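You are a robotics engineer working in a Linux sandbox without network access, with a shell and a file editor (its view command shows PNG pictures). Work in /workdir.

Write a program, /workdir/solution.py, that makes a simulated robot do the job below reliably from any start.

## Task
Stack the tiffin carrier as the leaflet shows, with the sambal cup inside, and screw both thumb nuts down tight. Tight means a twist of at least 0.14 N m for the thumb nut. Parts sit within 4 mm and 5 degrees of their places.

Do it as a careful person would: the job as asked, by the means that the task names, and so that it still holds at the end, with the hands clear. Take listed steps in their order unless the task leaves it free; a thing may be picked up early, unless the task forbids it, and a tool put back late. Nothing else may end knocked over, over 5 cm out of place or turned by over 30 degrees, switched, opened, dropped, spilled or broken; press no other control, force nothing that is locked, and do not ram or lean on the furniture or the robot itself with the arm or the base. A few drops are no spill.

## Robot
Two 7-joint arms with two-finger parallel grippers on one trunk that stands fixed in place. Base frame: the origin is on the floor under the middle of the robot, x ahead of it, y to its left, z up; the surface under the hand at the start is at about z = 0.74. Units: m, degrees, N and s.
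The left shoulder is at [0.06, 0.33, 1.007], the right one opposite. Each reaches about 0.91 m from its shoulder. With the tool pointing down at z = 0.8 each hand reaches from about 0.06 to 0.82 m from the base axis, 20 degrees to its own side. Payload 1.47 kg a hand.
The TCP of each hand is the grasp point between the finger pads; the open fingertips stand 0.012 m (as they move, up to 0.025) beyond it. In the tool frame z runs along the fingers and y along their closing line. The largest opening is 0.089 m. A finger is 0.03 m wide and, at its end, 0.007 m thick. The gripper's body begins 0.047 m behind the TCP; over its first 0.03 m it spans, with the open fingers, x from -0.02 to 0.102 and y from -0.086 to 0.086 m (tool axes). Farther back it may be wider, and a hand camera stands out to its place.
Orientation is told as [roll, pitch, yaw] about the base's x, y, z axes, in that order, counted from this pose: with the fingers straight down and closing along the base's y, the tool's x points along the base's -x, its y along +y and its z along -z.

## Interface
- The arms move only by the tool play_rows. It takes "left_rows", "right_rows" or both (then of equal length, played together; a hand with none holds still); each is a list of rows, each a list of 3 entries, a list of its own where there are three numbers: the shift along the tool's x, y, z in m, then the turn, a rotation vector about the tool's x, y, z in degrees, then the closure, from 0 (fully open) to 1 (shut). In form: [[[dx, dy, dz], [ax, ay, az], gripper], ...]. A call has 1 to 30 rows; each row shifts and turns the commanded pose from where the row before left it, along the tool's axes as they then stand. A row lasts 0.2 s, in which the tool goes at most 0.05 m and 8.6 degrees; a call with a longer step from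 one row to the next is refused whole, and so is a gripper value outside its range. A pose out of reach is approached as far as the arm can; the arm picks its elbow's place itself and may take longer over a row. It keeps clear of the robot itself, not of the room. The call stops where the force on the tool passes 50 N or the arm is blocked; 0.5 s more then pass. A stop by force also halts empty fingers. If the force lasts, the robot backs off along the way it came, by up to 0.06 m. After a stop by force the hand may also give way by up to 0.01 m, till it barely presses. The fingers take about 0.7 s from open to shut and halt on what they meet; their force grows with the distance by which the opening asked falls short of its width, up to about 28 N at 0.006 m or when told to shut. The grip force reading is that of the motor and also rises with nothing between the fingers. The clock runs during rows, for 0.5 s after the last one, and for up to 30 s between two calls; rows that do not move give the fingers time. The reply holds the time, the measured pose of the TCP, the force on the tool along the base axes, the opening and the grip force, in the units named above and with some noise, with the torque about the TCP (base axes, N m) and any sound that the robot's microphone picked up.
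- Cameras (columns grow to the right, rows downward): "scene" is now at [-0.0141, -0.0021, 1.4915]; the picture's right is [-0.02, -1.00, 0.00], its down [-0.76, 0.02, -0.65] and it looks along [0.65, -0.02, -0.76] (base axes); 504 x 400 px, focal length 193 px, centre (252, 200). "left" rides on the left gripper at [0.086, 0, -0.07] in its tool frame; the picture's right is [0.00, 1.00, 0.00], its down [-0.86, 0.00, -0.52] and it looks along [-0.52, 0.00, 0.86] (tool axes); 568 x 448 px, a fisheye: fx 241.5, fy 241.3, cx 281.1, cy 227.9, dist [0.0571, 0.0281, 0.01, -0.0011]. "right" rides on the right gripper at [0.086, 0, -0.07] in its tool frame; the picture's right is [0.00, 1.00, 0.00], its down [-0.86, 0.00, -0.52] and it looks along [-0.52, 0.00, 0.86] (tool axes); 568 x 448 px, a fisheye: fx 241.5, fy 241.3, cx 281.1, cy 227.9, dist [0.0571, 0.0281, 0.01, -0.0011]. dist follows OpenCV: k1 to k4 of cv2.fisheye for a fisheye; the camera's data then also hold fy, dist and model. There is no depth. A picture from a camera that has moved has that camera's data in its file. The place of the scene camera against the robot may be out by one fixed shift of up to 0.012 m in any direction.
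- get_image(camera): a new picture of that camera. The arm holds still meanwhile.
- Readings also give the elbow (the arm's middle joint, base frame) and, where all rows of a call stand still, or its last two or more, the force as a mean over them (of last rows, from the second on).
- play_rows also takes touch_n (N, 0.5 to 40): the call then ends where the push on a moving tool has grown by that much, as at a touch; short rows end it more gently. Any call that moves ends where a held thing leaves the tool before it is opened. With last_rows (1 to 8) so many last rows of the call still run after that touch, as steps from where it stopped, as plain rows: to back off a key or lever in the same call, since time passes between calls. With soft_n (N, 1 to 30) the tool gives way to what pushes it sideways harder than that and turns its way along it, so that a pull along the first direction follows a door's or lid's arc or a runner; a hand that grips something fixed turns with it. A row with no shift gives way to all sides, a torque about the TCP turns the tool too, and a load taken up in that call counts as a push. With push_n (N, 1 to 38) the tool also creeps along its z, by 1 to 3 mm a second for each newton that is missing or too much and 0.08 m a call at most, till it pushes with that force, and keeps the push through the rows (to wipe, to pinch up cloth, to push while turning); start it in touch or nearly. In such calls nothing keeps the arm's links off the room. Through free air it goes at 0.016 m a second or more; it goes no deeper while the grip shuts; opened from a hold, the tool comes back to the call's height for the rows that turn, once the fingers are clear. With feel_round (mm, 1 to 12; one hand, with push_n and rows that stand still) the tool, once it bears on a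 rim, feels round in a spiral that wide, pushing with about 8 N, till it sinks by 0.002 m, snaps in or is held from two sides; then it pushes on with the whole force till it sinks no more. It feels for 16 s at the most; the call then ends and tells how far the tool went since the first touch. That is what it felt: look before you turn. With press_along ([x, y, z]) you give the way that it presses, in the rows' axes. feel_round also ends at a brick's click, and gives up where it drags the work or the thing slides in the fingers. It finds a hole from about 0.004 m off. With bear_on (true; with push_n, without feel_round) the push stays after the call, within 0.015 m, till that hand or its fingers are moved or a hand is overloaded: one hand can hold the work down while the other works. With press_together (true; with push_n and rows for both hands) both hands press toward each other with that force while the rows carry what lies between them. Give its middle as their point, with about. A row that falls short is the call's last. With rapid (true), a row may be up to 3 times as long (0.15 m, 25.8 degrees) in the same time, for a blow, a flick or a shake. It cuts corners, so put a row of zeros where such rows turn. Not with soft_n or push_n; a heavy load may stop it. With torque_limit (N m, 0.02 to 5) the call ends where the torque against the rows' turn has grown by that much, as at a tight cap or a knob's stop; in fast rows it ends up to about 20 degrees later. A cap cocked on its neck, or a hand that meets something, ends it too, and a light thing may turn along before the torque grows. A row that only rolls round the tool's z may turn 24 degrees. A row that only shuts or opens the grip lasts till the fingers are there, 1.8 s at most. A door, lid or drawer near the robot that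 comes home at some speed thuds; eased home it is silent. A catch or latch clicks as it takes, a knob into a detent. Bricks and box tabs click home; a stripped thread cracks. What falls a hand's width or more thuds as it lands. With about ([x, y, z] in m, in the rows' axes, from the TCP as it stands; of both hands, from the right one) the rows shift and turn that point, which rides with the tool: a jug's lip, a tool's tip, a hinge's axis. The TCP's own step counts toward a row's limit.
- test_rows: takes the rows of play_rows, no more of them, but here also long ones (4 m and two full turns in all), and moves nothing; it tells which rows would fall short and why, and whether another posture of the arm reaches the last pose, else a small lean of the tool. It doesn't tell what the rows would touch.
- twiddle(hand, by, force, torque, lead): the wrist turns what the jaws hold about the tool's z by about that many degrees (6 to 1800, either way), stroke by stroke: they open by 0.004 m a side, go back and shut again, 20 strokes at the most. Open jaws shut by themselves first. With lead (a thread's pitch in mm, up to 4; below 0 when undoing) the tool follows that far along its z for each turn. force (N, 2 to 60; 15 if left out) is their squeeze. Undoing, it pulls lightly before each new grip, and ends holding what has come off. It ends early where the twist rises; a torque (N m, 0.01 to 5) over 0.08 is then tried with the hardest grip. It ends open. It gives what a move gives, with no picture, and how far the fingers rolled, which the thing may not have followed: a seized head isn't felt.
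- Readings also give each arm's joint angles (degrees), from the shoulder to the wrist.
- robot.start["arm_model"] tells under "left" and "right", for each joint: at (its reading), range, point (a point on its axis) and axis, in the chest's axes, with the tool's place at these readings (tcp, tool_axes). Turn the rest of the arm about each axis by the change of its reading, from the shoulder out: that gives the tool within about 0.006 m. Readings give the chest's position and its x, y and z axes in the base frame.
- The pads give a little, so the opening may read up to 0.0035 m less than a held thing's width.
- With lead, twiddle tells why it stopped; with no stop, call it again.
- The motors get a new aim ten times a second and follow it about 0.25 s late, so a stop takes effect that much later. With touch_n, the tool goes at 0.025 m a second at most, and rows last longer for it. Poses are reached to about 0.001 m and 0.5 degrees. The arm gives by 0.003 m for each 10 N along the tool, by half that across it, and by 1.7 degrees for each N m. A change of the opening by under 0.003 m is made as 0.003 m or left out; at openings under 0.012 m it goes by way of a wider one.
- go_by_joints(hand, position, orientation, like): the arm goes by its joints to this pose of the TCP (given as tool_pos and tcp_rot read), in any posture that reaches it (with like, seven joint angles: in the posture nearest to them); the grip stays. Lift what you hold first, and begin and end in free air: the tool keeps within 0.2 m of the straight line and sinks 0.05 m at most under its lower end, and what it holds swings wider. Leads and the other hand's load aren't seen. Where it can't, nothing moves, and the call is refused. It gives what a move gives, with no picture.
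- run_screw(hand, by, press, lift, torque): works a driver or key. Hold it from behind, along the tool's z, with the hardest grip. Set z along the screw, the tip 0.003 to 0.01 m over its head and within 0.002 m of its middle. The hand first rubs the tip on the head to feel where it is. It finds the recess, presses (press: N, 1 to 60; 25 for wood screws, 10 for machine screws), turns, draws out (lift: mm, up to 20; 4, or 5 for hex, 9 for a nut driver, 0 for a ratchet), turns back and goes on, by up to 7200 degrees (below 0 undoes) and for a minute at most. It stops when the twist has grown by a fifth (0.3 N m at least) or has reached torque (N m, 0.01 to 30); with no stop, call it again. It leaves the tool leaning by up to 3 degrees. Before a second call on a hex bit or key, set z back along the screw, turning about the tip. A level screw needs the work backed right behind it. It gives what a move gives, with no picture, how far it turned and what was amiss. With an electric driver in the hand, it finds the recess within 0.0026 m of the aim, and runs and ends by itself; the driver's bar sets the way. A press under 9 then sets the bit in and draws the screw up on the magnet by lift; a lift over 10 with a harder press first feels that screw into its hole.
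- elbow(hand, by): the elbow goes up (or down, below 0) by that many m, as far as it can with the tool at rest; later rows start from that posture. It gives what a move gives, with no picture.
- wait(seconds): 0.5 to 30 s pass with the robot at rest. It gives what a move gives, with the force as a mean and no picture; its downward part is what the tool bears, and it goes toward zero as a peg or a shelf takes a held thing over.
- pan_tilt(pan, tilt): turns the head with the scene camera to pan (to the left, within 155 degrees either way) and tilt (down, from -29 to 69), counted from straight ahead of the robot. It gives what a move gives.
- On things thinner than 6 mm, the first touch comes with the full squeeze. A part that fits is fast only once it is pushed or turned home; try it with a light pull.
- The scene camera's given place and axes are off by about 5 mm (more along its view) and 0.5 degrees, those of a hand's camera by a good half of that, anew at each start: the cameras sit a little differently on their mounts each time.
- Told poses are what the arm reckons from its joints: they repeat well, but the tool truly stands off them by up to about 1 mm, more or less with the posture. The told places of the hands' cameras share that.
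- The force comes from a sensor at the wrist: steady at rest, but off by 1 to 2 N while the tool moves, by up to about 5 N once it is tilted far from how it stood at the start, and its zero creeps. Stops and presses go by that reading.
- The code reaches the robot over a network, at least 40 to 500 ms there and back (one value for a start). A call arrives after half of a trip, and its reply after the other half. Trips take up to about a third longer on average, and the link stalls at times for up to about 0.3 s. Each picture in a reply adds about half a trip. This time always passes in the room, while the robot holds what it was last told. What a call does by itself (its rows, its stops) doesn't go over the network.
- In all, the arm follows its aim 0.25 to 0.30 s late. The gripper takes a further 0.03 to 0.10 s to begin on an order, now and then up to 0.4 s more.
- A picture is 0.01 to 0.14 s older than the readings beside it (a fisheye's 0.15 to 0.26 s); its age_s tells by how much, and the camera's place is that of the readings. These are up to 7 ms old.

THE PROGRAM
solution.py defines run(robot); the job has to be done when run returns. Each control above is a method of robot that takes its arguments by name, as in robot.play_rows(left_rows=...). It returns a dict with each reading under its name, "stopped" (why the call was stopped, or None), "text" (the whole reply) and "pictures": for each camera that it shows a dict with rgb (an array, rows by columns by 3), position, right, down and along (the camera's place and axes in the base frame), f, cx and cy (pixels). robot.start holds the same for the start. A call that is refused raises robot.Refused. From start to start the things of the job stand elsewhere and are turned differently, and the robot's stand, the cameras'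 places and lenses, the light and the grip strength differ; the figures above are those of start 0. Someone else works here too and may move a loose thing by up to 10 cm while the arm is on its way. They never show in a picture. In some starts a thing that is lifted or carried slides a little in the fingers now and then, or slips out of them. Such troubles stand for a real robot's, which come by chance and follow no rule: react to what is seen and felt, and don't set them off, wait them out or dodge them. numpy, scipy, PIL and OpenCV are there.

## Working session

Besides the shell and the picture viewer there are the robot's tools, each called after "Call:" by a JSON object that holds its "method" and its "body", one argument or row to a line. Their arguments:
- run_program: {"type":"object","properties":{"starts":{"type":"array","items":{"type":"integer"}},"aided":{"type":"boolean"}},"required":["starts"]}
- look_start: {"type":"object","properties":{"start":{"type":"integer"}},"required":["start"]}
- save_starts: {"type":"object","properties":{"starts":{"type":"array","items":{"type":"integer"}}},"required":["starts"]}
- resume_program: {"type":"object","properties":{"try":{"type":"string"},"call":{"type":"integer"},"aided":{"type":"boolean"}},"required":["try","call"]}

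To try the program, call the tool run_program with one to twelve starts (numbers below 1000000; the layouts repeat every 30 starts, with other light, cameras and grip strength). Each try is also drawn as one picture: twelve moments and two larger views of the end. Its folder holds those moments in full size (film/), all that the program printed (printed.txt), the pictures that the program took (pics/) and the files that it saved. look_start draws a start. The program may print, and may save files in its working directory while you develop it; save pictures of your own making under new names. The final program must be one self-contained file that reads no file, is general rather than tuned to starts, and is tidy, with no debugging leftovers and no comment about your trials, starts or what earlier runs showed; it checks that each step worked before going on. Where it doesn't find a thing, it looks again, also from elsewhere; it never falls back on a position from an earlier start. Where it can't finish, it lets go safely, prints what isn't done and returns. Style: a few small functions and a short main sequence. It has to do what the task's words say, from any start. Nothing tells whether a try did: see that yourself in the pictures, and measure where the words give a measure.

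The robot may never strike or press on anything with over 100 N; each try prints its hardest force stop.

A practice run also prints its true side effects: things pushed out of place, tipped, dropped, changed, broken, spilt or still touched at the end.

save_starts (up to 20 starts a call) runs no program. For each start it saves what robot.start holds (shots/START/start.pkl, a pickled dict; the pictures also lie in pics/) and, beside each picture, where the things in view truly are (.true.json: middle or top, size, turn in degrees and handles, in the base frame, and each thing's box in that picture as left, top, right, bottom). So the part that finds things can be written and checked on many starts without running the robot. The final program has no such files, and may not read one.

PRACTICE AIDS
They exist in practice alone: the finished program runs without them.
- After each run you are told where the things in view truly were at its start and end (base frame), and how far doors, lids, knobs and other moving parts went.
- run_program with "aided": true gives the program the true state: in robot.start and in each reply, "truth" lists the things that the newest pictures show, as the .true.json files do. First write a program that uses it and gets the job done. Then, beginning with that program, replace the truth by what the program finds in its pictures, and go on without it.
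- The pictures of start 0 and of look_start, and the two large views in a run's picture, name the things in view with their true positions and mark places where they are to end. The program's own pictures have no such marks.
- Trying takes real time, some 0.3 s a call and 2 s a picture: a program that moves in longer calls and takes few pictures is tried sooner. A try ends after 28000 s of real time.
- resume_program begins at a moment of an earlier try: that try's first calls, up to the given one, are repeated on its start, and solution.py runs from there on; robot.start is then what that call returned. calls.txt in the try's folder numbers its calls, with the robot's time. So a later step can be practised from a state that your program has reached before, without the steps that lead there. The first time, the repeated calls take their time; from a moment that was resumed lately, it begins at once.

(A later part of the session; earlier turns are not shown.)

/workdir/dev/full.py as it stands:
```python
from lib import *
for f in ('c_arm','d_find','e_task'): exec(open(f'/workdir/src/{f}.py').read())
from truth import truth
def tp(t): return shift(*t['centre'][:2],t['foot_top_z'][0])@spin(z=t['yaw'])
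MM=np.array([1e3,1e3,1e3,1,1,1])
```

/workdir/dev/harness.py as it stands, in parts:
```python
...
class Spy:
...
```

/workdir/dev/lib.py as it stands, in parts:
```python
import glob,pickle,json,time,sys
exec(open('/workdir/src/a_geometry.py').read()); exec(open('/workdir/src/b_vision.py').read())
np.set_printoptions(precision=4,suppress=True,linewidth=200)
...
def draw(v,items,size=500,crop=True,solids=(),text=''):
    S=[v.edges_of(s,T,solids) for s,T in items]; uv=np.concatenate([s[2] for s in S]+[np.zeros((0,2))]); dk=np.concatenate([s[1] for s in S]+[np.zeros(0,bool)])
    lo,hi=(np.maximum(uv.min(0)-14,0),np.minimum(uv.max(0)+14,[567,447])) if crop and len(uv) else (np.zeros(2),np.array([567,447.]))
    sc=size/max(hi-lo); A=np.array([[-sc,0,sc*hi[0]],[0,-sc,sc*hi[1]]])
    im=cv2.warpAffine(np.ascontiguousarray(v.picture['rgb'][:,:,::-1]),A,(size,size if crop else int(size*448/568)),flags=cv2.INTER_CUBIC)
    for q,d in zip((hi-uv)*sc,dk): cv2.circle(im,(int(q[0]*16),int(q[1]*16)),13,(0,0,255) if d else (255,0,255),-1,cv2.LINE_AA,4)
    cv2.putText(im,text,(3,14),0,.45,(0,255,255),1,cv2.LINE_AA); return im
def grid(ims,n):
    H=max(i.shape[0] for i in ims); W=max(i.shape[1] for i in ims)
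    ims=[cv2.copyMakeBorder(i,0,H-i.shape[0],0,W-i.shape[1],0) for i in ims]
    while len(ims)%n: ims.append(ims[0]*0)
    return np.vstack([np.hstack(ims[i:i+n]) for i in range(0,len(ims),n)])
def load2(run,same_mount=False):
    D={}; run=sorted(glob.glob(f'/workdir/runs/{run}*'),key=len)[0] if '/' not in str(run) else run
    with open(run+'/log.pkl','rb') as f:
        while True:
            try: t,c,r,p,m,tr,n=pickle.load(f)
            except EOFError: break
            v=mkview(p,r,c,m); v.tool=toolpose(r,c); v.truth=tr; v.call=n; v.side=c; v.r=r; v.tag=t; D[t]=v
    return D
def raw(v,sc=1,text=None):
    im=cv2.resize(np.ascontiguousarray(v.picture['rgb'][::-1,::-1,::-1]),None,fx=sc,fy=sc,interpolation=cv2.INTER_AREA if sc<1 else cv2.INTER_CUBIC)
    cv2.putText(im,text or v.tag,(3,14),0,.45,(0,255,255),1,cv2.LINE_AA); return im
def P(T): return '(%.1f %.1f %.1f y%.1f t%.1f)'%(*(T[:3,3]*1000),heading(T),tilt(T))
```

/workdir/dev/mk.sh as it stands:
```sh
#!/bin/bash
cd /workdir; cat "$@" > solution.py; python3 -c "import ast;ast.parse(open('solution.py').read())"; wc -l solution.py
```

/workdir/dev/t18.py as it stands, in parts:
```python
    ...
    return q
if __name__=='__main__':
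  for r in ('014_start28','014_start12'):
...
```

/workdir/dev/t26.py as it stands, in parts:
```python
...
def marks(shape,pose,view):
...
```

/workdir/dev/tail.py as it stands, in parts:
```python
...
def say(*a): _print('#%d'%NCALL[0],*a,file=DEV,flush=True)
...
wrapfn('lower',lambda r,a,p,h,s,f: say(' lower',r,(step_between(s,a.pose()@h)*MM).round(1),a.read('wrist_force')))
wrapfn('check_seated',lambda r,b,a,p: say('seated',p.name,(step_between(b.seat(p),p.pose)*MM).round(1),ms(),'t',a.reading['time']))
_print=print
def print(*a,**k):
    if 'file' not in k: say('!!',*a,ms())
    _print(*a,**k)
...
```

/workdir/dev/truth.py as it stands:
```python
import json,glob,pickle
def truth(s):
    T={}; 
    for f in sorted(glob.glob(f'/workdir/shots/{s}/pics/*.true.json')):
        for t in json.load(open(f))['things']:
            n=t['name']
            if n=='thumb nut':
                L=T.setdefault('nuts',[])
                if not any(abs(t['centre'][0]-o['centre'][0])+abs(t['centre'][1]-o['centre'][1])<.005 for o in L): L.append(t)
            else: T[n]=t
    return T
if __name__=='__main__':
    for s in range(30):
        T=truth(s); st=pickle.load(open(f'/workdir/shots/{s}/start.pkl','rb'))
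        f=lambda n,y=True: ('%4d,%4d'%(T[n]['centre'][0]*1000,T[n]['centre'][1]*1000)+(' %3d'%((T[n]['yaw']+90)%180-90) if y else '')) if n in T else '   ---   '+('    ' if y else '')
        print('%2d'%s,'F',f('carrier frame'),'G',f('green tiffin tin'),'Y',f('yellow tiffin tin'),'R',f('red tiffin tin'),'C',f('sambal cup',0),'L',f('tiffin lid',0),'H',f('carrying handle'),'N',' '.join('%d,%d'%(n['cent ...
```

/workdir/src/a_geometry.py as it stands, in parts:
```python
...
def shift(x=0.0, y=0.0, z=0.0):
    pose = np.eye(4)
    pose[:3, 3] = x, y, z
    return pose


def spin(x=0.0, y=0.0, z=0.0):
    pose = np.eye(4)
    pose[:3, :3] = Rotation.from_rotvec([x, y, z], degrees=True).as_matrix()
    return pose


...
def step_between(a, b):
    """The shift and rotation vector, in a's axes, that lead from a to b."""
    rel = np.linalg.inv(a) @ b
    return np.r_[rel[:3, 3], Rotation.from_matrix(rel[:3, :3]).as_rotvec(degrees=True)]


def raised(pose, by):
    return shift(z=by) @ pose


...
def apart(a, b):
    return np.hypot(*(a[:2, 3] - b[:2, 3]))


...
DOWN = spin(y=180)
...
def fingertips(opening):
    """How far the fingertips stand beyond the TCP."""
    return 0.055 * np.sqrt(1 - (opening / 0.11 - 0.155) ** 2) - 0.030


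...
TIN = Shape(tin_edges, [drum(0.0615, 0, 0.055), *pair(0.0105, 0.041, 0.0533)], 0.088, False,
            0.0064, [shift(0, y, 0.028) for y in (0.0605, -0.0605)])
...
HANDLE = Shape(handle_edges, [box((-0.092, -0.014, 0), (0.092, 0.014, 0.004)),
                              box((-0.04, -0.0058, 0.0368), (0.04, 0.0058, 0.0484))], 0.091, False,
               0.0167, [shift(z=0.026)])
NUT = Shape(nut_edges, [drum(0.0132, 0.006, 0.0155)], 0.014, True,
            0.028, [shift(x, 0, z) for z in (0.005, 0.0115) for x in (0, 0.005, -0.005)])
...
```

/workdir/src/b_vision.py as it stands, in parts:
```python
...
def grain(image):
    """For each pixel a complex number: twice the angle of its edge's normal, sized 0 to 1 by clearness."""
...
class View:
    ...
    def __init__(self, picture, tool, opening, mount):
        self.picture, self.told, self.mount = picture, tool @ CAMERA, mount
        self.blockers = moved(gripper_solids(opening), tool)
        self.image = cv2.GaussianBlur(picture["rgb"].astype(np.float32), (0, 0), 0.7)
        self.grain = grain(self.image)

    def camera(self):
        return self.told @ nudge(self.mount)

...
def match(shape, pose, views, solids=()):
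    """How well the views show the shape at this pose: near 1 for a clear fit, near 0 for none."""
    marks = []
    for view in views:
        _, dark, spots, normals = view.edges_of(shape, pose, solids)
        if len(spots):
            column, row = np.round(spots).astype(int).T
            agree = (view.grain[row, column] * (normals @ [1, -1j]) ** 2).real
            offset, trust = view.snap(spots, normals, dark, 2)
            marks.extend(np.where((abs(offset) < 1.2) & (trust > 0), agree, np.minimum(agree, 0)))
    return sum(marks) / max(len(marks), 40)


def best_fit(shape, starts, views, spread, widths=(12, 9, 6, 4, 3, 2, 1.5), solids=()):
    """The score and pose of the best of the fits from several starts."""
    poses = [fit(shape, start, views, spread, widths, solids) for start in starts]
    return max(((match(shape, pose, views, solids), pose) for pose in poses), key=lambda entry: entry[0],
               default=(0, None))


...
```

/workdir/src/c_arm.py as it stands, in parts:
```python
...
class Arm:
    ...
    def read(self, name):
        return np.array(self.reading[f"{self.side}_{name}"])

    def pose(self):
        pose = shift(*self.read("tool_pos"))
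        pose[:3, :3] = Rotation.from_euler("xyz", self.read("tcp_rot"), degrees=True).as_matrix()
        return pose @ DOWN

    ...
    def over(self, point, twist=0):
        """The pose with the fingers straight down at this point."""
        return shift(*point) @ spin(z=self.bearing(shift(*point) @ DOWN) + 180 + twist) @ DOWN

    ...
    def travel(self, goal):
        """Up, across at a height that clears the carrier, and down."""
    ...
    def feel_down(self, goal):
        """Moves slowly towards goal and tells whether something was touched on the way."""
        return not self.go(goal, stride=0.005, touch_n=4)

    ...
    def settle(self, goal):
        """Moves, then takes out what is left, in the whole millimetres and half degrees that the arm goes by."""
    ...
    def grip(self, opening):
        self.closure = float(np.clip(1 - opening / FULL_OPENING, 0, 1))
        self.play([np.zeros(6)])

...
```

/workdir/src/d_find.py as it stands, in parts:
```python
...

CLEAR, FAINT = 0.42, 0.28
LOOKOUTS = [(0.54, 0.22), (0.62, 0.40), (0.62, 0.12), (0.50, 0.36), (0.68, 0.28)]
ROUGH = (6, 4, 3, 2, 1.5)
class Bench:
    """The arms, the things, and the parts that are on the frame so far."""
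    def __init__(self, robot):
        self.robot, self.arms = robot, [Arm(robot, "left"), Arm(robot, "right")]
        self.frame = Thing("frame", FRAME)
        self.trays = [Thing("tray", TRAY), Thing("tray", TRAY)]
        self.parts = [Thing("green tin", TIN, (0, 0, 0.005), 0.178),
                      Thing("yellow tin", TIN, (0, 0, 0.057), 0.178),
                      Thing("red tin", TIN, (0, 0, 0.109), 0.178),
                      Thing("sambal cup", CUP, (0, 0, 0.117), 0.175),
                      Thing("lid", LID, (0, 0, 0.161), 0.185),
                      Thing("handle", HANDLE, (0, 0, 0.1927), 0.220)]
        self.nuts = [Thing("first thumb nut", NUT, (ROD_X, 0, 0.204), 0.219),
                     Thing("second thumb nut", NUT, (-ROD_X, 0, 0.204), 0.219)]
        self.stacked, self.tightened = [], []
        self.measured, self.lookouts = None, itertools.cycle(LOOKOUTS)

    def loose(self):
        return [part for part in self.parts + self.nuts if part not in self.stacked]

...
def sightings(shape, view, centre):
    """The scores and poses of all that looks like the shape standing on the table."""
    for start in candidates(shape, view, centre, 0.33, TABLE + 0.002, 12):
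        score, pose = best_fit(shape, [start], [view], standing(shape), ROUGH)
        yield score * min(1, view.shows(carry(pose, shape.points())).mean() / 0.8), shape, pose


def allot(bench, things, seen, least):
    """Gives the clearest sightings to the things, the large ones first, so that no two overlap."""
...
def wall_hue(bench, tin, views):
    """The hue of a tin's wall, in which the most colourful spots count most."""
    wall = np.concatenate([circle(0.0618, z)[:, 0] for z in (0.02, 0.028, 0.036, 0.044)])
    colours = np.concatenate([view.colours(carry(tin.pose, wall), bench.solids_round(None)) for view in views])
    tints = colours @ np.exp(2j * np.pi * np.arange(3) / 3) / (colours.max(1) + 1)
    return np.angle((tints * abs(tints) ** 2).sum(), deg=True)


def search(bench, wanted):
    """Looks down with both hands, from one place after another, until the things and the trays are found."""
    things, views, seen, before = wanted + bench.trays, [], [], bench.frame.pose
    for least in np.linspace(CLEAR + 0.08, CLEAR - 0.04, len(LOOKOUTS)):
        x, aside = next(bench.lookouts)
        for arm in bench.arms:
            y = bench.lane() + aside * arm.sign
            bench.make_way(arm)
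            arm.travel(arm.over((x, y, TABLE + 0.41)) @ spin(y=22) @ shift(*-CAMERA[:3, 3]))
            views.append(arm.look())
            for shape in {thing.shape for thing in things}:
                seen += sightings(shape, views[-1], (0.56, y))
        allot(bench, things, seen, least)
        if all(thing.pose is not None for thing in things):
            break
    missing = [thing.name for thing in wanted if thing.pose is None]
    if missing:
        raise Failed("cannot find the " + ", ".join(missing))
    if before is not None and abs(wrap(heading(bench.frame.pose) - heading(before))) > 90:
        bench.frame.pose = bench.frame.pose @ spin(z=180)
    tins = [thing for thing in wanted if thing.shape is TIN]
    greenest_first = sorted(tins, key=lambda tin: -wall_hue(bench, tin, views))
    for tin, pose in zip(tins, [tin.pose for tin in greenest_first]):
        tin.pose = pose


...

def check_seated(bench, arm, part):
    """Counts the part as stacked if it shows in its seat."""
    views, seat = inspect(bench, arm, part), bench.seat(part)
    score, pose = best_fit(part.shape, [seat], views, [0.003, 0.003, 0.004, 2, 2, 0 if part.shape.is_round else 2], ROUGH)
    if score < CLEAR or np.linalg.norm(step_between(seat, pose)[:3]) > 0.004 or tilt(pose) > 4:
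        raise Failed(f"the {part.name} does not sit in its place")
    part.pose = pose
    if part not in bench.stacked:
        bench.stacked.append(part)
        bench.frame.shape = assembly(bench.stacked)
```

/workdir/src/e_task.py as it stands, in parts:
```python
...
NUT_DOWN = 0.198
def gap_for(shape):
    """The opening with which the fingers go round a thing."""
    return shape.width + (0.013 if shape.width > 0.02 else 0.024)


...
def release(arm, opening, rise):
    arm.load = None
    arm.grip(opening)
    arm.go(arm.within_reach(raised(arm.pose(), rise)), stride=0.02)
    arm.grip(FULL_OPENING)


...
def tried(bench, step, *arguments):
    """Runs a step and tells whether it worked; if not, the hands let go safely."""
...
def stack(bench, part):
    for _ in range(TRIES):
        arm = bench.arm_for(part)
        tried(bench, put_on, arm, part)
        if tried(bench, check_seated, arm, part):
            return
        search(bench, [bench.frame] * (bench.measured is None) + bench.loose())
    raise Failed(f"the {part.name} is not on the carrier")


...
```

```bash
cd /workdir && grep -E "wait|get_image|go_by" runs/025_start55/trace.txt | sed -E 's/J=.*//; s/\{.*\}//' | cut -c1-150
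```

```text
1 go_by_joints l n=0  t=1018.0 p=[0.464, 0.0523, 1.0251] r=[0.2, -0.1, 145.6] F=[0.6, 0.9, 0.5] T=[-0.16, 0.11, 0.02] o=0.089 g=0.1 
5 wait l n=0  t=1022.0 p=[0.4649, 0.053, 1.0067] r=[-0.1, 0.2, 145.7] F=[0.5, 0.8, 0.5] T=[-0.15, 0.1, 0.02] o=0.0406 g=0.0 
9 wait l n=0  t=1027.3 p=[0.4633, 0.0534, 0.968] r=[0.2, -0.2, 145.3] F=[-0.1, 0.3, 0.6] T=[-0.15, 0.14, 0.09] o=0.0272 g=23.7 
10 get_image 
12 wait l n=0  t=1029.8 p=[0.4633, 0.0534, 0.968] r=[0.2, -0.2, 145.0] F=[0.5, 0.6, 0.6] T=[-0.13, 0.1, 0.13] o=0.0272 g=23.8 
14 wait l n=0  t=1032.1 p=[0.4633, 0.0534, 0.968] r=[0.0, -0.1, 144.7] F=[0.5, 0.6, 0.6] T=[-0.1, 0.04, 0.23] o=0.0272 g=23.8 
16 wait l n=0  t=1034.4 p=[0.4632, 0.0534, 0.968] r=[-0.2, -0.1, 144.1] F=[0.5, 0.4, 0.6] T=[-0.09, 0.03, 0.32] o=0.0272 g=24.0 
17 get_image 
19 wait l n=0  t=1036.9 p=[0.4633, 0.0533, 0.968] r=[-0.2, -0.3, 144.3] F=[0.3, 0.6, 0.4] T=[-0.04, -0.08, 0.12] o=0.0272 g=23.4 
21 wait l n=0  t=1039.2 p=[0.4633, 0.0533, 0.968] r=[-0.3, -0.2, 144.7] F=[0.3, 0.7, 0.5] T=[-0.11, 0.06, -0.01] o=0.0272 g=23.9 
23 wait l n=0  t=1041.7 p=[0.4634, 0.0533, 0.968] r=[-0.3, -0.5, 145.3] F=[0.6, 0.5, 0.5] T=[-0.03, -0.01, 0.05] o=0.0272 g=23.3 
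25 wait l n=0  t=1044.0 p=[0.4632, 0.0533, 0.968] r=[-0.3, -0.2, 145.7] F=[0.5, 0.6, 0.6] T=[-0.12, 0.07, -0.04] o=0.0272 g=23.5 
27 wait l n=0  t=1046.3 p=[0.4633, 0.0532, 0.968] r=[-0.4, -0.5, 146.1] F=[0.2, 0.7, 0.5] T=[-0.03, -0.04, -0.02] o=0.0272 g=23.4 
29 wait l n=0  t=1048.6 p=[0.4632, 0.0534, 0.968] r=[-0.1, -0.1, 146.5] F=[0.4, 0.9, 0.5] T=[-0.1, 0.08, -0.06] o=0.0272 g=23.9 
31 wait l n=0  t=1050.9 p=[0.4632, 0.0533, 0.9679] r=[-0.2, -0.1, 146.7] F=[0.3, 0.8, 0.6] T=[-0.1, 0.07, -0.13] o=0.0272 g=23.2 
33 wait l n=0  t=1053.2 p=[0.4632, 0.0533, 0.968] r=[-0.4, -0.1, 147.4] F=[0.5, 0.5, 0.7] T=[-0.06, 0.04, -0.17] o=0.0272 g=23.6 
35 wait l n=0  t=1055.5 p=[0.4632, 0.0533, 0.968] r=[-0.1, -0.1, 147.8] F=[0.3, 0.8, 0.7] T=[-0.03, 0.04, -0.17] o=0.0269 g=24.2 
37 wait l n=0  t=1057.9 p=[0.4631, 0.0532, 0.968] r=[-0.3, -0.2, 148.5] F=[0.6, 0.6, 0.6] T=[-0.07, 0.06, -0.18] o=0.0269 g=23.6 
39 wait l n=0  t=1060.2 p=[0.4631, 0.0532, 0.968] r=[-0.4, -0.2, 148.5] F=[0.2, 0.6, 0.7] T=[-0.03, 0.05, -0.15] o=0.0269 g=24.0 
41 wait l n=0  t=1062.5 p=[0.4632, 0.0532, 0.968] r=[-0.2, -0.5, 149.2] F=[-0.3, 0.7, 0.4] T=[0.0, 0.08, -0.18] o=0.0272 g=24.1 
43 wait l n=0  t=1064.8 p=[0.4632, 0.0532, 0.9681] r=[-0.2, -0.5, 150.0] F=[0.4, 0.9, 0.4] T=[-0.14, 0.09, -0.15] o=0.0272 g=24.1 
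45 wait l n=0  t=1067.1 p=[0.4632, 0.0532, 0.9681] r=[-0.1, -0.4, 150.3] F=[0.3, 0.8, 0.4] T=[-0.13, 0.1, -0.13] o=0.0272 g=24.3 
46 get_image 
50 go_by_joints l n=0  t=1072.6 p=[0.61, -0.0026, 1.0247] r=[0.3, 0.0, 148.7] F=[0.5, 1.0, 0.4] T=[-0.16, 0.09, 0.03] o=0.089 g=0.1 
54 wait l n=0  t=1076.6 p=[0.6101, -0.0019, 1.008] r=[0.2, 0.0, 148.8] F=[0.5, 1.1, 0.5] T=[-0.17, 0.1, 0.03] o=0.0403 g=0.1 
57 wait l n=0  t=1081.4 p=[0.6102, -0.0019, 0.9674] r=[0.2, 0.0, 148.7] F=[0.4, 0.6, 0.9] T=[-0.12, 0.12, 0.02] o=0.0275 g=23.9 
58 get_image 
60 wait l n=0  t=1083.8 p=[0.6101, -0.002, 0.9674] r=[0.0, -0.1, 148.3] F=[0.7, 0.5, 0.7] T=[-0.08, 0.11, 0.02] o=0.0275 g=24.0 
62 wait l n=0  t=1086.1 p=[0.6101, -0.0021, 0.9674] r=[-0.3, -0.1, 147.8] F=[0.7, 0.4, 0.9] T=[0.05, 0.06, -0.02] o=0.0272 g=23.5 
64 wait l n=0  t=1088.5 p=[0.61, -0.002, 0.9674] r=[-0.2, 0.1, 147.2] F=[0.9, 0.3, 0.8] T=[0.03, 0.08, 0.01] o=0.0272 g=24.1 
66 wait l n=0  t=1090.8 p=[0.6101, -0.0021, 0.9674] r=[-0.2, -0.4, 146.6] F=[1.1, 0.6, 0.8] T=[-0.06, 0.09, 0.01] o=0.0272 g=23.4 
67 get_image 
69 wait l n=0  t=1093.2 p=[0.6101, -0.002, 0.9674] r=[-0.2, -0.1, 146.8] F=[0.9, 0.7, 0.8] T=[0.02, 0.07, -0.14] o=0.0272 g=23.8 
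71 wait l n=0  t=1095.5 p=[0.61, -0.002, 0.9673] r=[-0.2, -0.2, 147.4] F=[0.6, 1.2, 0.9] T=[-0.2, 0.16, -0.06] o=0.0272 g=23.8 
73 wait l n=0  t=1097.8 p=[0.61, -0.002, 0.9673] r=[-0.1, -0.1, 147.8] F=[1.0, 1.2, 0.9] T=[-0.2, 0.17, -0.12] o=0.0272 g=24.0 
75 wait l n=0  t=1100.2 p=[0.61, -0.0019, 0.9673] r=[-0.1, -0.1, 148.6] F=[0.9, 1.1, 0.8] T=[-0.2, 0.11, -0.13] o=0.0272 g=24.3 
77 wait l n=0  t=1102.5 p=[0.6101, -0.0019, 0.9673] r=[-0.1, -0.1, 148.9] F=[0.8, 1.3, 0.8] T=[-0.19, 0.12, -0.14] o=0.0272 g=24.0 
79 wait l n=0  t=1104.8 p=[0.6101, -0.0019, 0.9673] r=[-0.1, -0.1, 149.0] F=[0.8, 1.4, 0.8] T=[-0.2, 0.13, -0.21] o=0.0272 g=23.5 
81 wait l n=0  t=1107.1 p=[0.6101, -0.0019, 0.9673] r=[-0.1, -0.1, 149.8] F=[0.8, 1.3, 0.8] T=[-0.19, 0.11, -0.22] o=0.0272 g=23.8 
83 wait l n=0  t=1109.4 p=[0.6101, -0.0019, 0.9673] r=[-0.1, -0.1, 150.4] F=[0.6, 1.2, 0.9] T=[-0.17, 0.09, -0.22] o=0.0272 g=23.6 
85 wait l n=0  t=1111.8 p=[0.6101, -0.0019, 0.9673] r=[-0.1, -0.1, 151.0] F=[0.8, 1.2, 1.0] T=[-0.16, 0.1, -0.21] o=0.0272 g=24.2 
87 wait l n=0  t=1114.1 p=[0.6101, -0.0019, 0.9673] r=[-0.1, -0.1, 151.0] F=[0.7, 1.2, 1.0] T=[-0.16, 0.1, -0.2] o=0.0272 g=24.1 
89 wait l n=0  t=1116.4 p=[0.6101, -0.0019, 0.9673] r=[-0.1, -0.1, 151.6] F=[0.7, 1.2, 0.9] T=[-0.17, 0.1, -0.22] o=0.0272 g=24.0 
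91 wait l n=0  t=1118.7 p=[0.6101, -0.0018, 0.9673] r=[-0.1, -0.1, 152.2] F=[0.9, 1.2, 0.9] T=[-0.17, 0.14, -0.22] o=0.0272 g=23.7 
93 wait l n=0  t=1121.0 p=[0.6101, -0.0018, 0.9673] r=[-0.1, -0.1, 152.8] F=[1.0, 1.3, 0.9] T=[-0.18, 0.15, -0.21] o=0.0272 g=24.0 
95 wait l n=0  t=1123.3 p=[0.6101, -0.0018, 0.9673] r=[-0.1, -0.1, 153.4] F=[0.9, 1.3, 0.8] T=[-0.18, 0.13, -0.22] o=0.0272 g=24.1 
96 get_image 
```

```bash
cd /workdir && cat > dev/e9.py <<'E'
def run(robot):
    robot=Spy(robot)
    b=Bench(robot); a=b.arms[0]
    for xy in ((0.464,0.053),(0.610,-0.002)):
        g=a.over((*xy,0.740+NUT_DOWN+0.005+fingertips(NUT.width)))
        a.travel(raised(g,0.04)); a.grip(gap_for(NUT)); a.settle(raised(g,0.04)); print('touch',a.feel_down(g))
        def nut():
            r=robot.get_image(camera='left'); return [(t['centre'][2],t.get('yaw')) for t in r.get('truth') or [] if t['name'].startswith('thumb') and abs(t['centre'][0]-xy[0])<.01]
        print(nut())
        for tq in (0.14,0.2,0.25,0.25,0.3,0.35,0.4,0.5,0.6):
            a.reading=r=robot.twiddle(hand='left',by=40,lead=1.0,torque=tq,force=15)
            print(tq,r['fingers rolled'],r['strokes'],r['stopped'],[l for l in r['text'].split('\n') if 'sound' in l or 'heard' in l],nut())
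            a.settle(g)
        release(a,gap_for(NUT),0.04)
E
dev/mk.sh src/*.py dev/harness.py dev/e9.py
```

```text
1093 solution.py
```

Call:
{"method": "resume_program", "body": {
  "try": "016_start55",
  "call": 467,
  "aided": true
}}

```text
start 55: the program ran to its end; ended at 1277 s after 101 calls; force stops 0; side effects: none; picture: runs/026_start55/film.png
truly, at the start (base frame, m): carrier frame middle [0.607, -0.005, 0.847], turned 161.0 degrees; green tiffin tin middle [0.66, -0.368, 0.773], turned 0.0 degrees; yellow tiffin tin middle [0.67, 0.348, 0.773], turned 2.0 degrees; red tiffin tin middle [0.674, 0.198, 0.773], turned 2.0 degrees; sambal cup middle [0.552, 0.269, 0.761], turned -178.0 degrees; tiffin lid middle [0.685, -0.225, 0.76], turned 180.0 degrees; carrying handle middle [0.535, -0.28, 0.769], turned -90.0 degrees; thumb nut middle [0.54, 0.354, 0.752], turned -178.0 degrees; thumb nut middle [0.531, 0.147, 0.752], turned -175.0 degrees; beige tray middle [0.637, 0.272, 0.747], turned -88.0 degrees
truly, at the end (base frame, m): carrier frame middle [0.538, 0.028, 0.847], turned 157.0 degrees; green tiffin tin middle [0.538, 0.028, 0.774], turned -23.0 degrees; yellow tiffin tin middle [0.539, 0.029, 0.826], turned -23.0 degrees; red tiffin tin middle [0.539, 0.028, 0.878], turned -23.0 degrees; tiffin lid middle [0.539, 0.029, 0.917], turned -173.0 degrees; carrying handle middle [0.538, 0.029, 0.958], turned -23.0 degrees; thumb nut middle [0.61, -0.002, 0.946], turned 157.0 degrees; thumb nut middle [0.466, 0.058, 0.946], turned 70.0 degrees; cream tray middle [0.63, -0.3, 0.747], turned -90.0 degrees; beige tray middle [0.637, 0.272, 0.747], turned -88.0 degrees; tiffin leaflet middle [0.95, 0.198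, 0.873], turned -80.0 degrees
touch False
[(0.946, 73.0)]
0.14 0.0 2 the twist at the wrist rose to the torque asked for [] [(0.946, 72.0)]
0.2 1.0 2 the twist at the wrist rose to the torque asked for [] [(0.946, 72.0)]
0.25 1.0 2 the twist at the wrist rose to the torque asked for [] [(0.946, 72.0)]
0.25 1.0 2 the twist at the wrist rose to the torque asked for [] [(0.946, 72.0)]
0.3 1.0 2 the twist at the wrist rose to the torque asked for [] [(0.946, 72.0)]
0.35 1.0 2 the twist at the wrist rose to the torque asked for [] [(0.946, 72.0)]
0.4 26.0 2 the twist at the wrist rose to the torque asked for [] [(0.946, 72.0)]
0.5 40.0 1 None [] [(0.946, 72.0)]
0.6 40.0 1 None [] [(0.946, 71.0)]
touch False
[(0.946, 158.0)]
0.14 1.0 2 the twist at the wrist rose to the torque asked for [] [(0.946, 160.0)]
0.2 1.0 2 the twist at the wrist rose to the torque asked for [] [(0.946, 159.0)]
0.25 1.0 2 the twist at the wrist rose to the torque asked for [] [(0.946, 157.0)]
0.25 1.0 2 the twist at the wrist rose to the torque asked for [] [(0.946, 157.0)]
0.3 1.0 2 the twist at the wrist rose to the torque asked for [] [(0.946, 157.0)]
0.35 9.0 2 the twist at the wrist rose to the torque asked for [] [(0.946, 157.0)]
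0.4 40.0 1 None [] [(0.946, 157.0)]
0.5 40.0 1 None [] [(0.946, 157.0)]
0.6 40.0 1 None [] [(0.946, 157.0)]
```

```bash
cd /workdir && for r in runs/01[4-6]*; do echo -n "$(basename $r) "; for s in l r; do grep -E "^[0-9]+ [a-z_]+ $s " $r/trace.txt | grep -oE ' g=[0-9.]+' | cut -c4- | sort -n | tail -1 | tr '\n' ' '; done; grep -A1 "twiddle.*rose" $r/trace.txt | grep -oE "rolled: [0-9.]+" | tr '\n' ' '; echo; done; grep -B12 -A8 '!! Trouble: the handle' runs/016_start33/dev.txt | cut -c1-170
```

```text
014_start12 28.5 28.4 rolled: 673.0 rolled: 681.0 
014_start17 28.7 28.6 rolled: 10.0 rolled: 1.0 
014_start2 28.7 28.4 rolled: 673.0 rolled: 670.0 
014_start28 25.6 25.5 rolled: 680.0 
015_start33 23.6 23.4 rolled: 27.0 rolled: 1.0 rolled: 1.0 rolled: 1.0 
015_start36 28.6 28.5 rolled: 673.0 rolled: 1.0 
015_start38 0.2 0.1 
015_start41 28.5 28.4 rolled: 1.0 rolled: 700.0 
015_start51 28.9 28.3 rolled: 1.0 rolled: 682.0 
015_start54 27.5 27.5 rolled: 674.0 rolled: 1.0 
015_start55 24.7 24.3 rolled: 1.0 rolled: 10.0 rolled: 1.0 
015_start58 28.4 28.5 rolled: 1.0 
016_start33 23.6 23.2 rolled: 9.0 rolled: 673.0 
016_start38 28.7 28.5 rolled: 11.0 rolled: 1.0 
016_start40 28.6 28.4 rolled: 1.0 rolled: 680.0 
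016_start43 26.8 26.3 
016_start54 27.4 27.5 rolled: 674.0 rolled: 1.0 
016_start55 24.4 24.7 rolled: 1.0 rolled: 1.0 rolled: 10.0 
016_start57 28.4 28.5 rolled: 1.0 rolled: 683.0 
016_start58 28.6 28.5 rolled: 690.0 rolled: 1.0 
#221  inspect 38insp right (585.5 -15.1 740.0 y42.7 t0.0) err(-0.5 0.9 0.0 y-0.3) [0.56, 0.36]
#224  see lid 39take (755.5 -273.6 744.0 y-3.8 t0.0) err(0.5 0.4 0.0 y0.0) [0.58]
#228  see lid 40take (755.8 -273.0 744.0 y-3.8 t0.0) err(0.8 1.0 0.0 y0.0) [0.78]
#233  took lid right (0.0 -0.0 43.5 y180.0 t0.0) 0.05
#236  inhand 41hand [-1.2  0.1 -2.   0.   0.1  0. ] err(-0.5 1.2 -2.2 y0.0) [0.59]
#241  inhand 42hand [ 0.3 -0.2  0.3 -0.1 -0.2  0. ] err(-0.7 0.6 -1.2 y0.0) [0.54]
#245  lower True [-0.3 -0.2 -1.8 -0.2 -0.   0.2] [ 0.  -0.1 -0.1]
#256  inspect 44insp right (585.4 -15.5 740.0 y42.5 t0.0) err(-0.6 0.5 0.0 y-0.5) [0.43, 0.49]
#256 seated lid [ 0.7  0.  -1.4 -0.2  0.  -0. ] [0.59] t 450.7
#259  see handle 45take (601.9 -319.3 744.0 y86.0 t0.0) err(-0.1 0.7 0.0 y-0.0) [0.8]
#263  see handle 46take (602.1 -319.7 744.0 y86.1 t0.0) err(0.1 0.3 0.0 y0.1) [0.86]
#269  took handle right (0.0 -0.0 51.0 y180.0 t0.0) 0.0168
#272 !! Trouble: the handle does not sit right in the fingers [0.73]
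#283  inspect 49insp right (585.1 -15.5 740.0 y42.4 t0.0) err(-0.9 0.5 0.0 y-0.6) [0.5, 0.31]
#283 !! Trouble: the handle does not sit in its place [-0.11]
#290  found frame (585.1 -15.5 740.0 y42.4 t0.0) err(-0.9 0.5 0.0 y-0.6)
#290  found tray (695.7 -345.3 740.2 y86.1 t0.0) err(-0.3 0.7 0.2 y0.1)
#290  found tray (676.6 219.5 740.0 y90.5 t0.0) err(-1.4 0.5 0.0 y-0.5)
#290  found handle (603.3 -321.0 741.7 y86.6 t0.0) err(0.3 2.0 -2.3 y-0.4)
#290  found first thumb nut (581.3 304.4 742.8 y-0.0 t0.0) err(-0.7 1.4 -1.2 y0.0)
#290  found second thumb nut (582.3 133.7 741.9 y-0.0 t0.0) err(-1.7 0.7 -2.1 y0.0)
#293  see handle 52take (602.7 -321.7 744.0 y86.6 t0.0) err(-0.3 1.3 0.0 y-0.4) [0.77]
#297  see handle 53take (602.5 -322.8 744.0 y86.7 t0.0) err(-0.5 0.2 0.0 y-0.3) [0.84]
```

```bash
cd /workdir && grep -E "^(26[6-9]|27[0-7]) " -A1 runs/016_start33/trace.txt | sed -E 's/J=.*\]//' | cut -c1-220; cd dev; python3 - <<'E'
from full import *
D=load2('016_start33'); v=D['47hand']
t=[t for t in v.truth if t['name'].startswith('carry')][0]; print(t)
p=tp(t); s,q=best_fit(HANDLE,[p@spin(y=a) for a in (-15,0,15)]+[p@spin(x=a) for a in (-15,15)],[v],[.004,.002,.004,6,6,3]); print(s,P(q),step_between(v.tool@DOWN,q)*MM)
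cv2.imwrite('/workdir/view/a.png',grid([raw(v,1.3),draw(v,[(HANDLE,q)],580)],2))
E
```

```text
266 wait r n=0 {'seconds': 0.5} t=468.4 p=[0.6016, -0.3198, 0.8355] r=[-0.3, 0.0, -93.6] F=[-0.2, 0.2, -0.1] T=[-0.03, -0.01, 0.01] o=0.0408 g=0.0  
267 play_rows r n=1 {} t=469.4 p=[0.6016, -0.3198, 0.8346] r=[0.2, 0.0, -94.1] F=[0.0, -0.3, -0.1] T=[0.03, 0.03, 0.01] o=0.0408 g=0.0  
      | right joints allow a turn about the tool's z of: [300.0, -130.0]
268 play_rows r n=8 {'touch_n': 4} t=471.9 p=[0.6017, -0.3197, 0.7938] r=[0.1, 0.0, -94.1] F=[0.0, 0.0, -0.1] T=[0.0, 0.02, 0.01] o=0.0408 g=0.0  
      | right joints allow a turn about the tool's z of: [300.0, -130.0]
269 play_rows r n=1 {} t=473.4 p=[0.6018, -0.3197, 0.7942] r=[0.2, 0.0, -94.1] F=[-0.2, -0.1, 0.5] T=[-0.15, 0.03, -0.01] o=0.0168 g=22.8  
      | right joints allow a turn about the tool's z of: [300.0, -130.0]
270 play_rows r n=1 {} t=474.4 p=[0.6016, -0.3198, 0.8235] r=[0.1, 0.0, -94.1] F=[0.1, -0.1, -0.8] T=[0.01, 0.03, 0.01] o=0.0148 g=1.9  
      | right joints allow a turn about the tool's z of: [300.0, -130.0]
271 wait r n=0 {'seconds': 0.5} t=475.7 p=[0.6022, -0.3198, 0.824] r=[0.1, 0.0, -94.1] F=[-0.1, 0.2, -0.1] T=[-0.04, 0.02, 0.01] o=0.0 g=14.4  
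272 get_image {'camera': 'right'}
273 play_rows r n=1 {} t=477.9 p=[0.6023, -0.3198, 0.824] r=[0.1, 0.0, -94.1] F=[-0.1, 0.3, 0.0] T=[-0.05, 0.0, 0.01] o=0.03 g=0.1  
      | right joints allow a turn about the tool's z of: [300.0, -130.0]
274 play_rows r n=3 {} t=479.3 p=[0.6021, -0.3199, 0.8847] r=[0.2, 0.0, -94.1] F=[-0.3, 0.2, -0.5] T=[-0.04, -0.01, 0.01] o=0.03 g=0.0  
      | right joints allow a turn about the tool's z of: [290.0, -100.0]
275 play_rows r n=1 {} t=481.0 p=[0.6022, -0.3197, 0.8845] r=[0.1, 0.0, -94.1] F=[-0.1, 0.1, -0.5] T=[-0.01, 0.01, 0.01] o=0.0888 g=0.1  
      | right joints allow a turn about the tool's z of: [290.0, -100.0]
276 play_rows r n=4 {} t=482.6 p=[0.602, -0.3201, 1.0239] r=[0.1, 0.0, -94.1] F=[0.0, 0.0, -1.2] T=[0.0, 0.01, 0.0] o=0.0888 g=0.1  
      | right joints allow a turn about the tool's z of: [260.0, -90.0]
277 go_by_joints r n=0 {'hand': 'right', 'position': [0.5854273498935988, -0.015482240304843568, 1.025], 'orientation': [0.0, -1.2722218725854067e-14, -104.09550585967024], 'like': [30.90449414032973, 28.849693837237112,
278 play_rows r n=1 {} t=487.2 p=[0.5856, -0.0145, 1.0099] r=[0.3, -0.1, -104.3] F=[0.3, 0.1, -0.1] T=[-0.01, 0.07, 0.0] o=0.0888 g=0.0  
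{'name': 'carrying handle', 'centre': [0.603, -0.323, 0.769], 'size': [0.182, 0.026, 0.051], 'yaw': -93.0, 'tilt': 0, 'foot_top_z': [0.744, 0.794]}
0.8126151442938869 (603.7 -323.1 740.7 y-92.4 t2.8) [  3.171    1.5916 -83.3359   1.1504  -2.5516   1.703 ]
```

View /workdir/view/a.png

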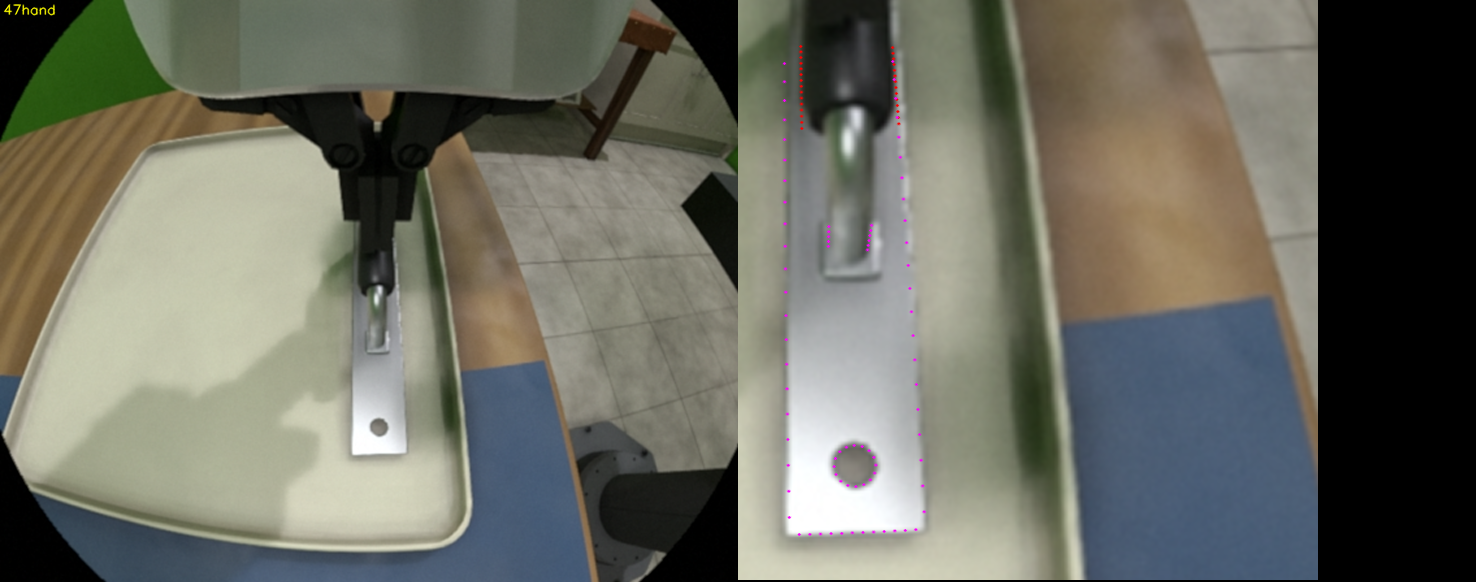

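```bash
cd /workdir && python3 - <<'E'
p='src/b_vision.py'; s=open(p).read()
s=s.replace("""        self.grain = grain(self.image)
""","""        self.grain = grain(self.image)
        self.glare = ndimage.minimum_filter(self.image.min(2), 3) > 245
""")
s=s.replace("""            marks.extend(np.where((abs(offset) < 1.2) & (trust > 0), agree, np.minimum(agree, 0)))
""","""            agree = np.where((abs(offset) < 1.2) & (trust > 0), agree, np.minimum(agree, 0))
            marks.extend(agree[~view.glare[row, column]])
""")
open(p,'w').write(s)
E
cd dev; cat > t28.py <<'E'
from full import *
from multiprocessing import Pool
NAMES={'green tin':'green','yellow tin':'yellow','red tin':'red','sambal cup':'sambal','lid':'tiffin lid','handle':'carrying','first thumb nut':'thumb','second thumb nut':'thumb'}
class R: start={}
def job(run):
    D=list(load2(run).values()); out=[]; b=Bench(R); known={}
    i=0
    while i<len(D)-1:
        v=D[i]
        for t in v.truth or []:
            if not t['name'].startswith('thumb'): known[t['name']]=t
        if not(v.tag.endswith('insp') and D[i+1].tag.endswith('insp') and v.side==D[i+1].side and D[i+1].call-v.call<=3): i+=1; continue
        V=D[i:i+2]; i+=2
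        F=tp(known['carrier frame']); nuts=[t for w in V for t in w.truth if t['name'].startswith('thumb')]
        if abs(np.mean([apart(w.tool,F) for w in V]))>0.1: continue
        first=True
        for part in b.parts+b.nuts:
            seat=F@shift(*part.seat)
            if part.shape is NUT:
                if apart(V[0].tool,seat)>0.05 or not first: continue
                T=[t for t in nuts if apart(tp(t),seat)<.01 and t['centre'][2]>.9]
                if T: seat[2,3]=T[0]['foot_top_z'][0]
                there=bool(T)
            else:
                t=next((t for n,t in known.items() if n.startswith(NAMES[part.name])),None)
                there=t is not None and apart(tp(t),seat)<.01
            if there and part.shape is not NUT: last=(part,seat); continue
            if first:
                s,p=best_fit(part.shape,[seat],V,[0.003,0.003,0.004,2,2,0 if part.shape.is_round else 2],ROUGH)
                out.append((part.name.replace('first ','').replace('second ',''),there,round(float(s),2),round(np.linalg.norm(step_between(seat,p)[:3])*1e3,1),run[-11:],v.tag))
                if part.shape is not NUT: first=False
    return out
if __name__=='__main__':
    O=sum(Pool(4).map(job,sorted(sum([glob.glob(f'/workdir/runs/{a}*') for a in sys.argv[1:]],[]))),[])
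    for n in sorted({o[0] for o in O}):
        for th in (False,True):
            L=sorted([o[2:] for o in O if o[0]==n and o[1]==th],reverse=not th)
            if L: print(n,th,len(L),L[:4])
E
nproc; python3 t28.py 014 015 016
```

```text
2
green tin False 4 [(-0.04, np.float64(2.6), '015_start54', '12insp'), (-0.06, np.float64(1.5), '016_start57', '12insp'), (-0.07, np.float64(3.1), '016_start38', '14insp'), (-0.08, np.float64(2.9), '014_start28', '12insp')]
handle False 20 [(-0.07, np.float64(1.5), '015_start33', '43insp'), (-0.08, np.float64(2.6), '014_start12', '42insp'), (-0.08, np.float64(1.7), '/014_start2', '42insp'), (-0.09, np.float64(2.1), '015_start51', '44insp')]
lid False 36 [(0.4, np.float64(4.3), '014_start17', '42insp'), (0.39, np.float64(4.2), '014_start12', '36insp'), (0.38, np.float64(5.1), '/014_start2', '36insp'), (0.38, np.float64(4.7), '015_start58', '34insp')]
red tin False 18 [(-0.06, np.float64(3.7), '016_start38', '32insp'), (-0.06, np.float64(3.0), '015_start41', '26insp'), (-0.06, np.float64(0.7), '016_start40', '22insp'), (-0.07, np.float64(3.3), '/014_start2', '22insp')]
sambal cup False 22 [(0.27, np.float64(11.2), '016_start58', '28insp'), (0.26, np.float64(11.6), '015_start58', '28insp'), (0.24, np.float64(12.0), '016_start33', '29insp'), (0.24, np.float64(10.6), '016_start40', '28insp')]
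thumb nut False 15 [(0.02, np.float64(2.2), '016_start33', '58insp'), (-0.0, np.float64(1.8), '016_start40', '60insp'), (-0.01, np.float64(2.7), '016_start54', '50insp'), (-0.01, np.float64(2.7), '016_start38', '60insp')]
thumb nut True 32 [(0.41, np.float64(2.1), '016_start55', '64insp'), (0.42, np.float64(1.0), '016_start38', '78insp'), (0.43, np.float64(1.2), '016_start57', '78insp'), (0.45, np.float64(1.7), '016_start58', '70insp')]
yellow tin False 39 [(-0.01, np.float64(3.5), '016_start58', '16insp'), (-0.02, np.float64(2.5), '014_start12', '16insp'), (-0.03, np.float64(3.4), '015_start58', '14insp'), (-0.03, np.float64(2.0), '014_start28', '25insp')]
```

```bash
cd /workdir && python3 - <<'E'
import re,glob,collections
S=collections.defaultdict(list)
for r in sorted(glob.glob('runs/01[56]*')):
    L=open(r+'/dev.txt').read().split('\n')
    for i,l in enumerate(L):
        m=re.search(r' inspect .*\[([-0-9., ]*)\]$',l)
        if not m: continue
        v=[float(x) for x in m[1].split(',')][-2:]
        if len(v)<2: continue
        n=L[i+1]
        k=re.search(r'seated (\D+?) \[.*\[([-0-9.]+)\] t',n)
        if k: S[k[1].replace('first ','').replace('second ',''),'in'].append((round(v[1]-v[0],2),v[1],float(k[2])))
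        else:
            k=re.search(r'see (\D+?) \d',n) or re.search(r'Trouble: the (.*?) (does|is)',n)
            if k: S[k[1].replace('first ','').replace('second ',''),'out'].append((round(v[1]-v[0],2),v[0],0))
for k in sorted(S):
    a=list(zip(*S[k])); print(k,len(a[0]),'diff',min(a[0]),max(a[0]),'score',min(a[1]),max(a[1]),'part',min(a[2]),max(a[2]))
E
```

```text
('green tin', 'in') 15 diff -0.21 0.22 score 0.42 0.67 part 0.56 0.67
('green tin', 'out') 3 diff -0.35 0.37 score 0.32 0.68 part 0 0
('handle', 'in') 14 diff -0.28 0.3 score 0.18 0.58 part 0.53 0.7
('handle', 'out') 2 diff -0.19 -0.17 score 0.39 0.5 part 0 0
('lid', 'in') 14 diff -0.09 0.08 score 0.36 0.51 part 0.54 0.66
('lid', 'out') 14 diff -0.23 0.0 score 0.48 0.65 part 0 0
('red tin', 'in') 14 diff -0.33 0.36 score 0.25 0.66 part 0.63 0.71
('sambal cup', 'in') 14 diff 0.0 0.0 score 0.47 0.65 part 0.66 0.85
('sambal cup', 'out') 4 diff -0.33 0.0 score 0.63 0.68 part 0 0
('thumb nut', 'in') 58 diff -0.08 0.1 score 0.36 0.52 part 0.43 0.82
('thumb nut', 'out') 35 diff -0.28 0.09 score 0.34 0.55 part 0 0
('yellow tin', 'in') 14 diff -0.37 0.39 score 0.21 0.64 part 0.62 0.72
('yellow tin', 'out') 16 diff -0.41 -0.1 score 0.4 0.66 part 0 0
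```

```bash
cd /workdir && python3 - <<'E'
p='src/d_find.py'; s=open(p).read()
s=s.replace("CLEAR, FAINT = 0.42, 0.28","SURE, CLEAR, FAINT = 0.50, 0.38, 0.28")
s=s.replace("np.linspace(CLEAR + 0.08, CLEAR - 0.04, len(LOOKOUTS))","np.linspace(SURE, FAINT, len(LOOKOUTS))")
s=s.replace("def check_seated(bench, arm, part):","def check_seated(bench, arm, part, least=FAINT):")
s=s.replace("if score < CLEAR or np.linalg.norm(step_between(seat, pose)","if score < least or np.linalg.norm(step_between(seat, pose)")
open(p,'w').write(s)
p='src/e_task.py'; s=open(p).read()
s=s.replace("""        tried(bench, put_on, arm, part)
        if tried(bench, check_seated, arm, part):
""","""        placed = tried(bench, put_on, arm, part)
        if tried(bench, check_seated, arm, part, FAINT if placed else SURE):
""")
open(p,'w').write(s)
p='dev/tail.py'; s=open(p).read()
s=s.replace("lambda r,b,a,p: say('seated'","lambda r,b,a,p,*x: say('seated'")
open(p,'w').write(s)
E
cd dev; cat > t29.py <<'E'
from full import *
class R: start={}
D=load2(sys.argv[1]); V=[D[k] for k in sys.argv[2].split(',')]
b=Bench(R); things=[b.frame]+b.loose()+b.trays; seen=[]
for i,least in enumerate(np.linspace(SURE,FAINT,5)):
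    for v in V[2*i:2*i+2]:
        for shape in {t.shape for t in things}: seen+=sightings(shape,v,(0.56,v.camera()[1,3]))
    allot(b,things,seen,least)
    print(least,[(t.name,(t.pose[:2,3]*1000).round().tolist(),round(next(s for s,_,p in seen if p is t.pose),2)) if t.pose is not None else (t.name,None) for t in things])
    if all(t.pose is not None for t in things): break
print([wall_hue(b,t,V[:2*i+2]).round() for t in things if t.shape is TIN])
print([(t['name'],t['centre'][:2]) for t in V[0].truth])
E
python3 t29.py 016_start43 0search,1search,2search,3search,4search,5search,6search,7search,8search,9search
```

```text
0.5 [('frame', None), ('green tin', [711.0, 341.0], np.float64(0.75)), ('yellow tin', [708.0, -360.0], np.float64(0.66)), ('red tin', [722.0, 192.0], np.float64(0.52)), ('sambal cup', None), ('lid', [742.0, -218.0], np.float64(0.69)), ('handle', [589.0, -263.0], np.float64(0.72)), ('first thumb nut', [582.0, 347.0], np.float64(0.72)), ('second thumb nut', None), ('tray', [682.0, -289.0], np.float64(0.71)), ('tray', None)]
0.445 [('frame', None), ('green tin', [711.0, 341.0], np.float64(0.75)), ('yellow tin', [720.0, 193.0], np.float64(0.67)), ('red tin', [710.0, -359.0], np.float64(0.67)), ('sambal cup', [595.0, 261.0], np.float64(0.53)), ('lid', [742.0, -218.0], np.float64(0.69)), ('handle', [590.0, -261.0], np.float64(0.77)), ('first thumb nut', [582.0, 345.0], np.float64(0.87)), ('second thumb nut', [591.0, 171.0], np.float64(0.78)), ('tray', [682.0, -289.0], np.float64(0.71)), ('tray', [682.0, 265.0], np.float64(0.63))]
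0.39 [('frame', [671.0, -8.0], np.float64(0.47)), ('green tin', [711.0, 341.0], np.float64(0.75)), ('yellow tin', [720.0, 193.0], np.float64(0.67)), ('red tin', [710.0, -359.0], np.float64(0.67)), ('sambal cup', [595.0, 261.0], np.float64(0.53)), ('lid', [741.0, -219.0], np.float64(0.72)), ('handle', [590.0, -261.0], np.float64(0.77)), ('first thumb nut', [582.0, 345.0], np.float64(0.87)), ('second thumb nut', [589.0, 174.0], np.float64(0.8)), ('tray', [682.0, -289.0], np.float64(0.71)), ('tray', [680.0, 263.0], np.float64(0.69))]
[np.float64(49.0), np.float64(26.0), np.float64(99.0)]
[('carrier frame', [0.668, -0.008]), ('green tiffin tin', [0.71, -0.363]), ('yellow tiffin tin', [0.708, 0.34]), ('red tiffin tin', [0.715, 0.19]), ('sambal cup', [0.592, 0.26]), ('tiffin lid', [0.743, -0.222]), ('carrying handle', [0.59, -0.268]), ('thumb nut', [0.578, 0.344]), ('thumb nut', [0.586, 0.174]), ('beige tray', [0.677, 0.264]), ('cream tray', [0.684, -0.293])]
```

```bash
cd /workdir && dev/mk.sh src/*.py dev/harness.py dev/tail.py
```

```text
1119 solution.py
```

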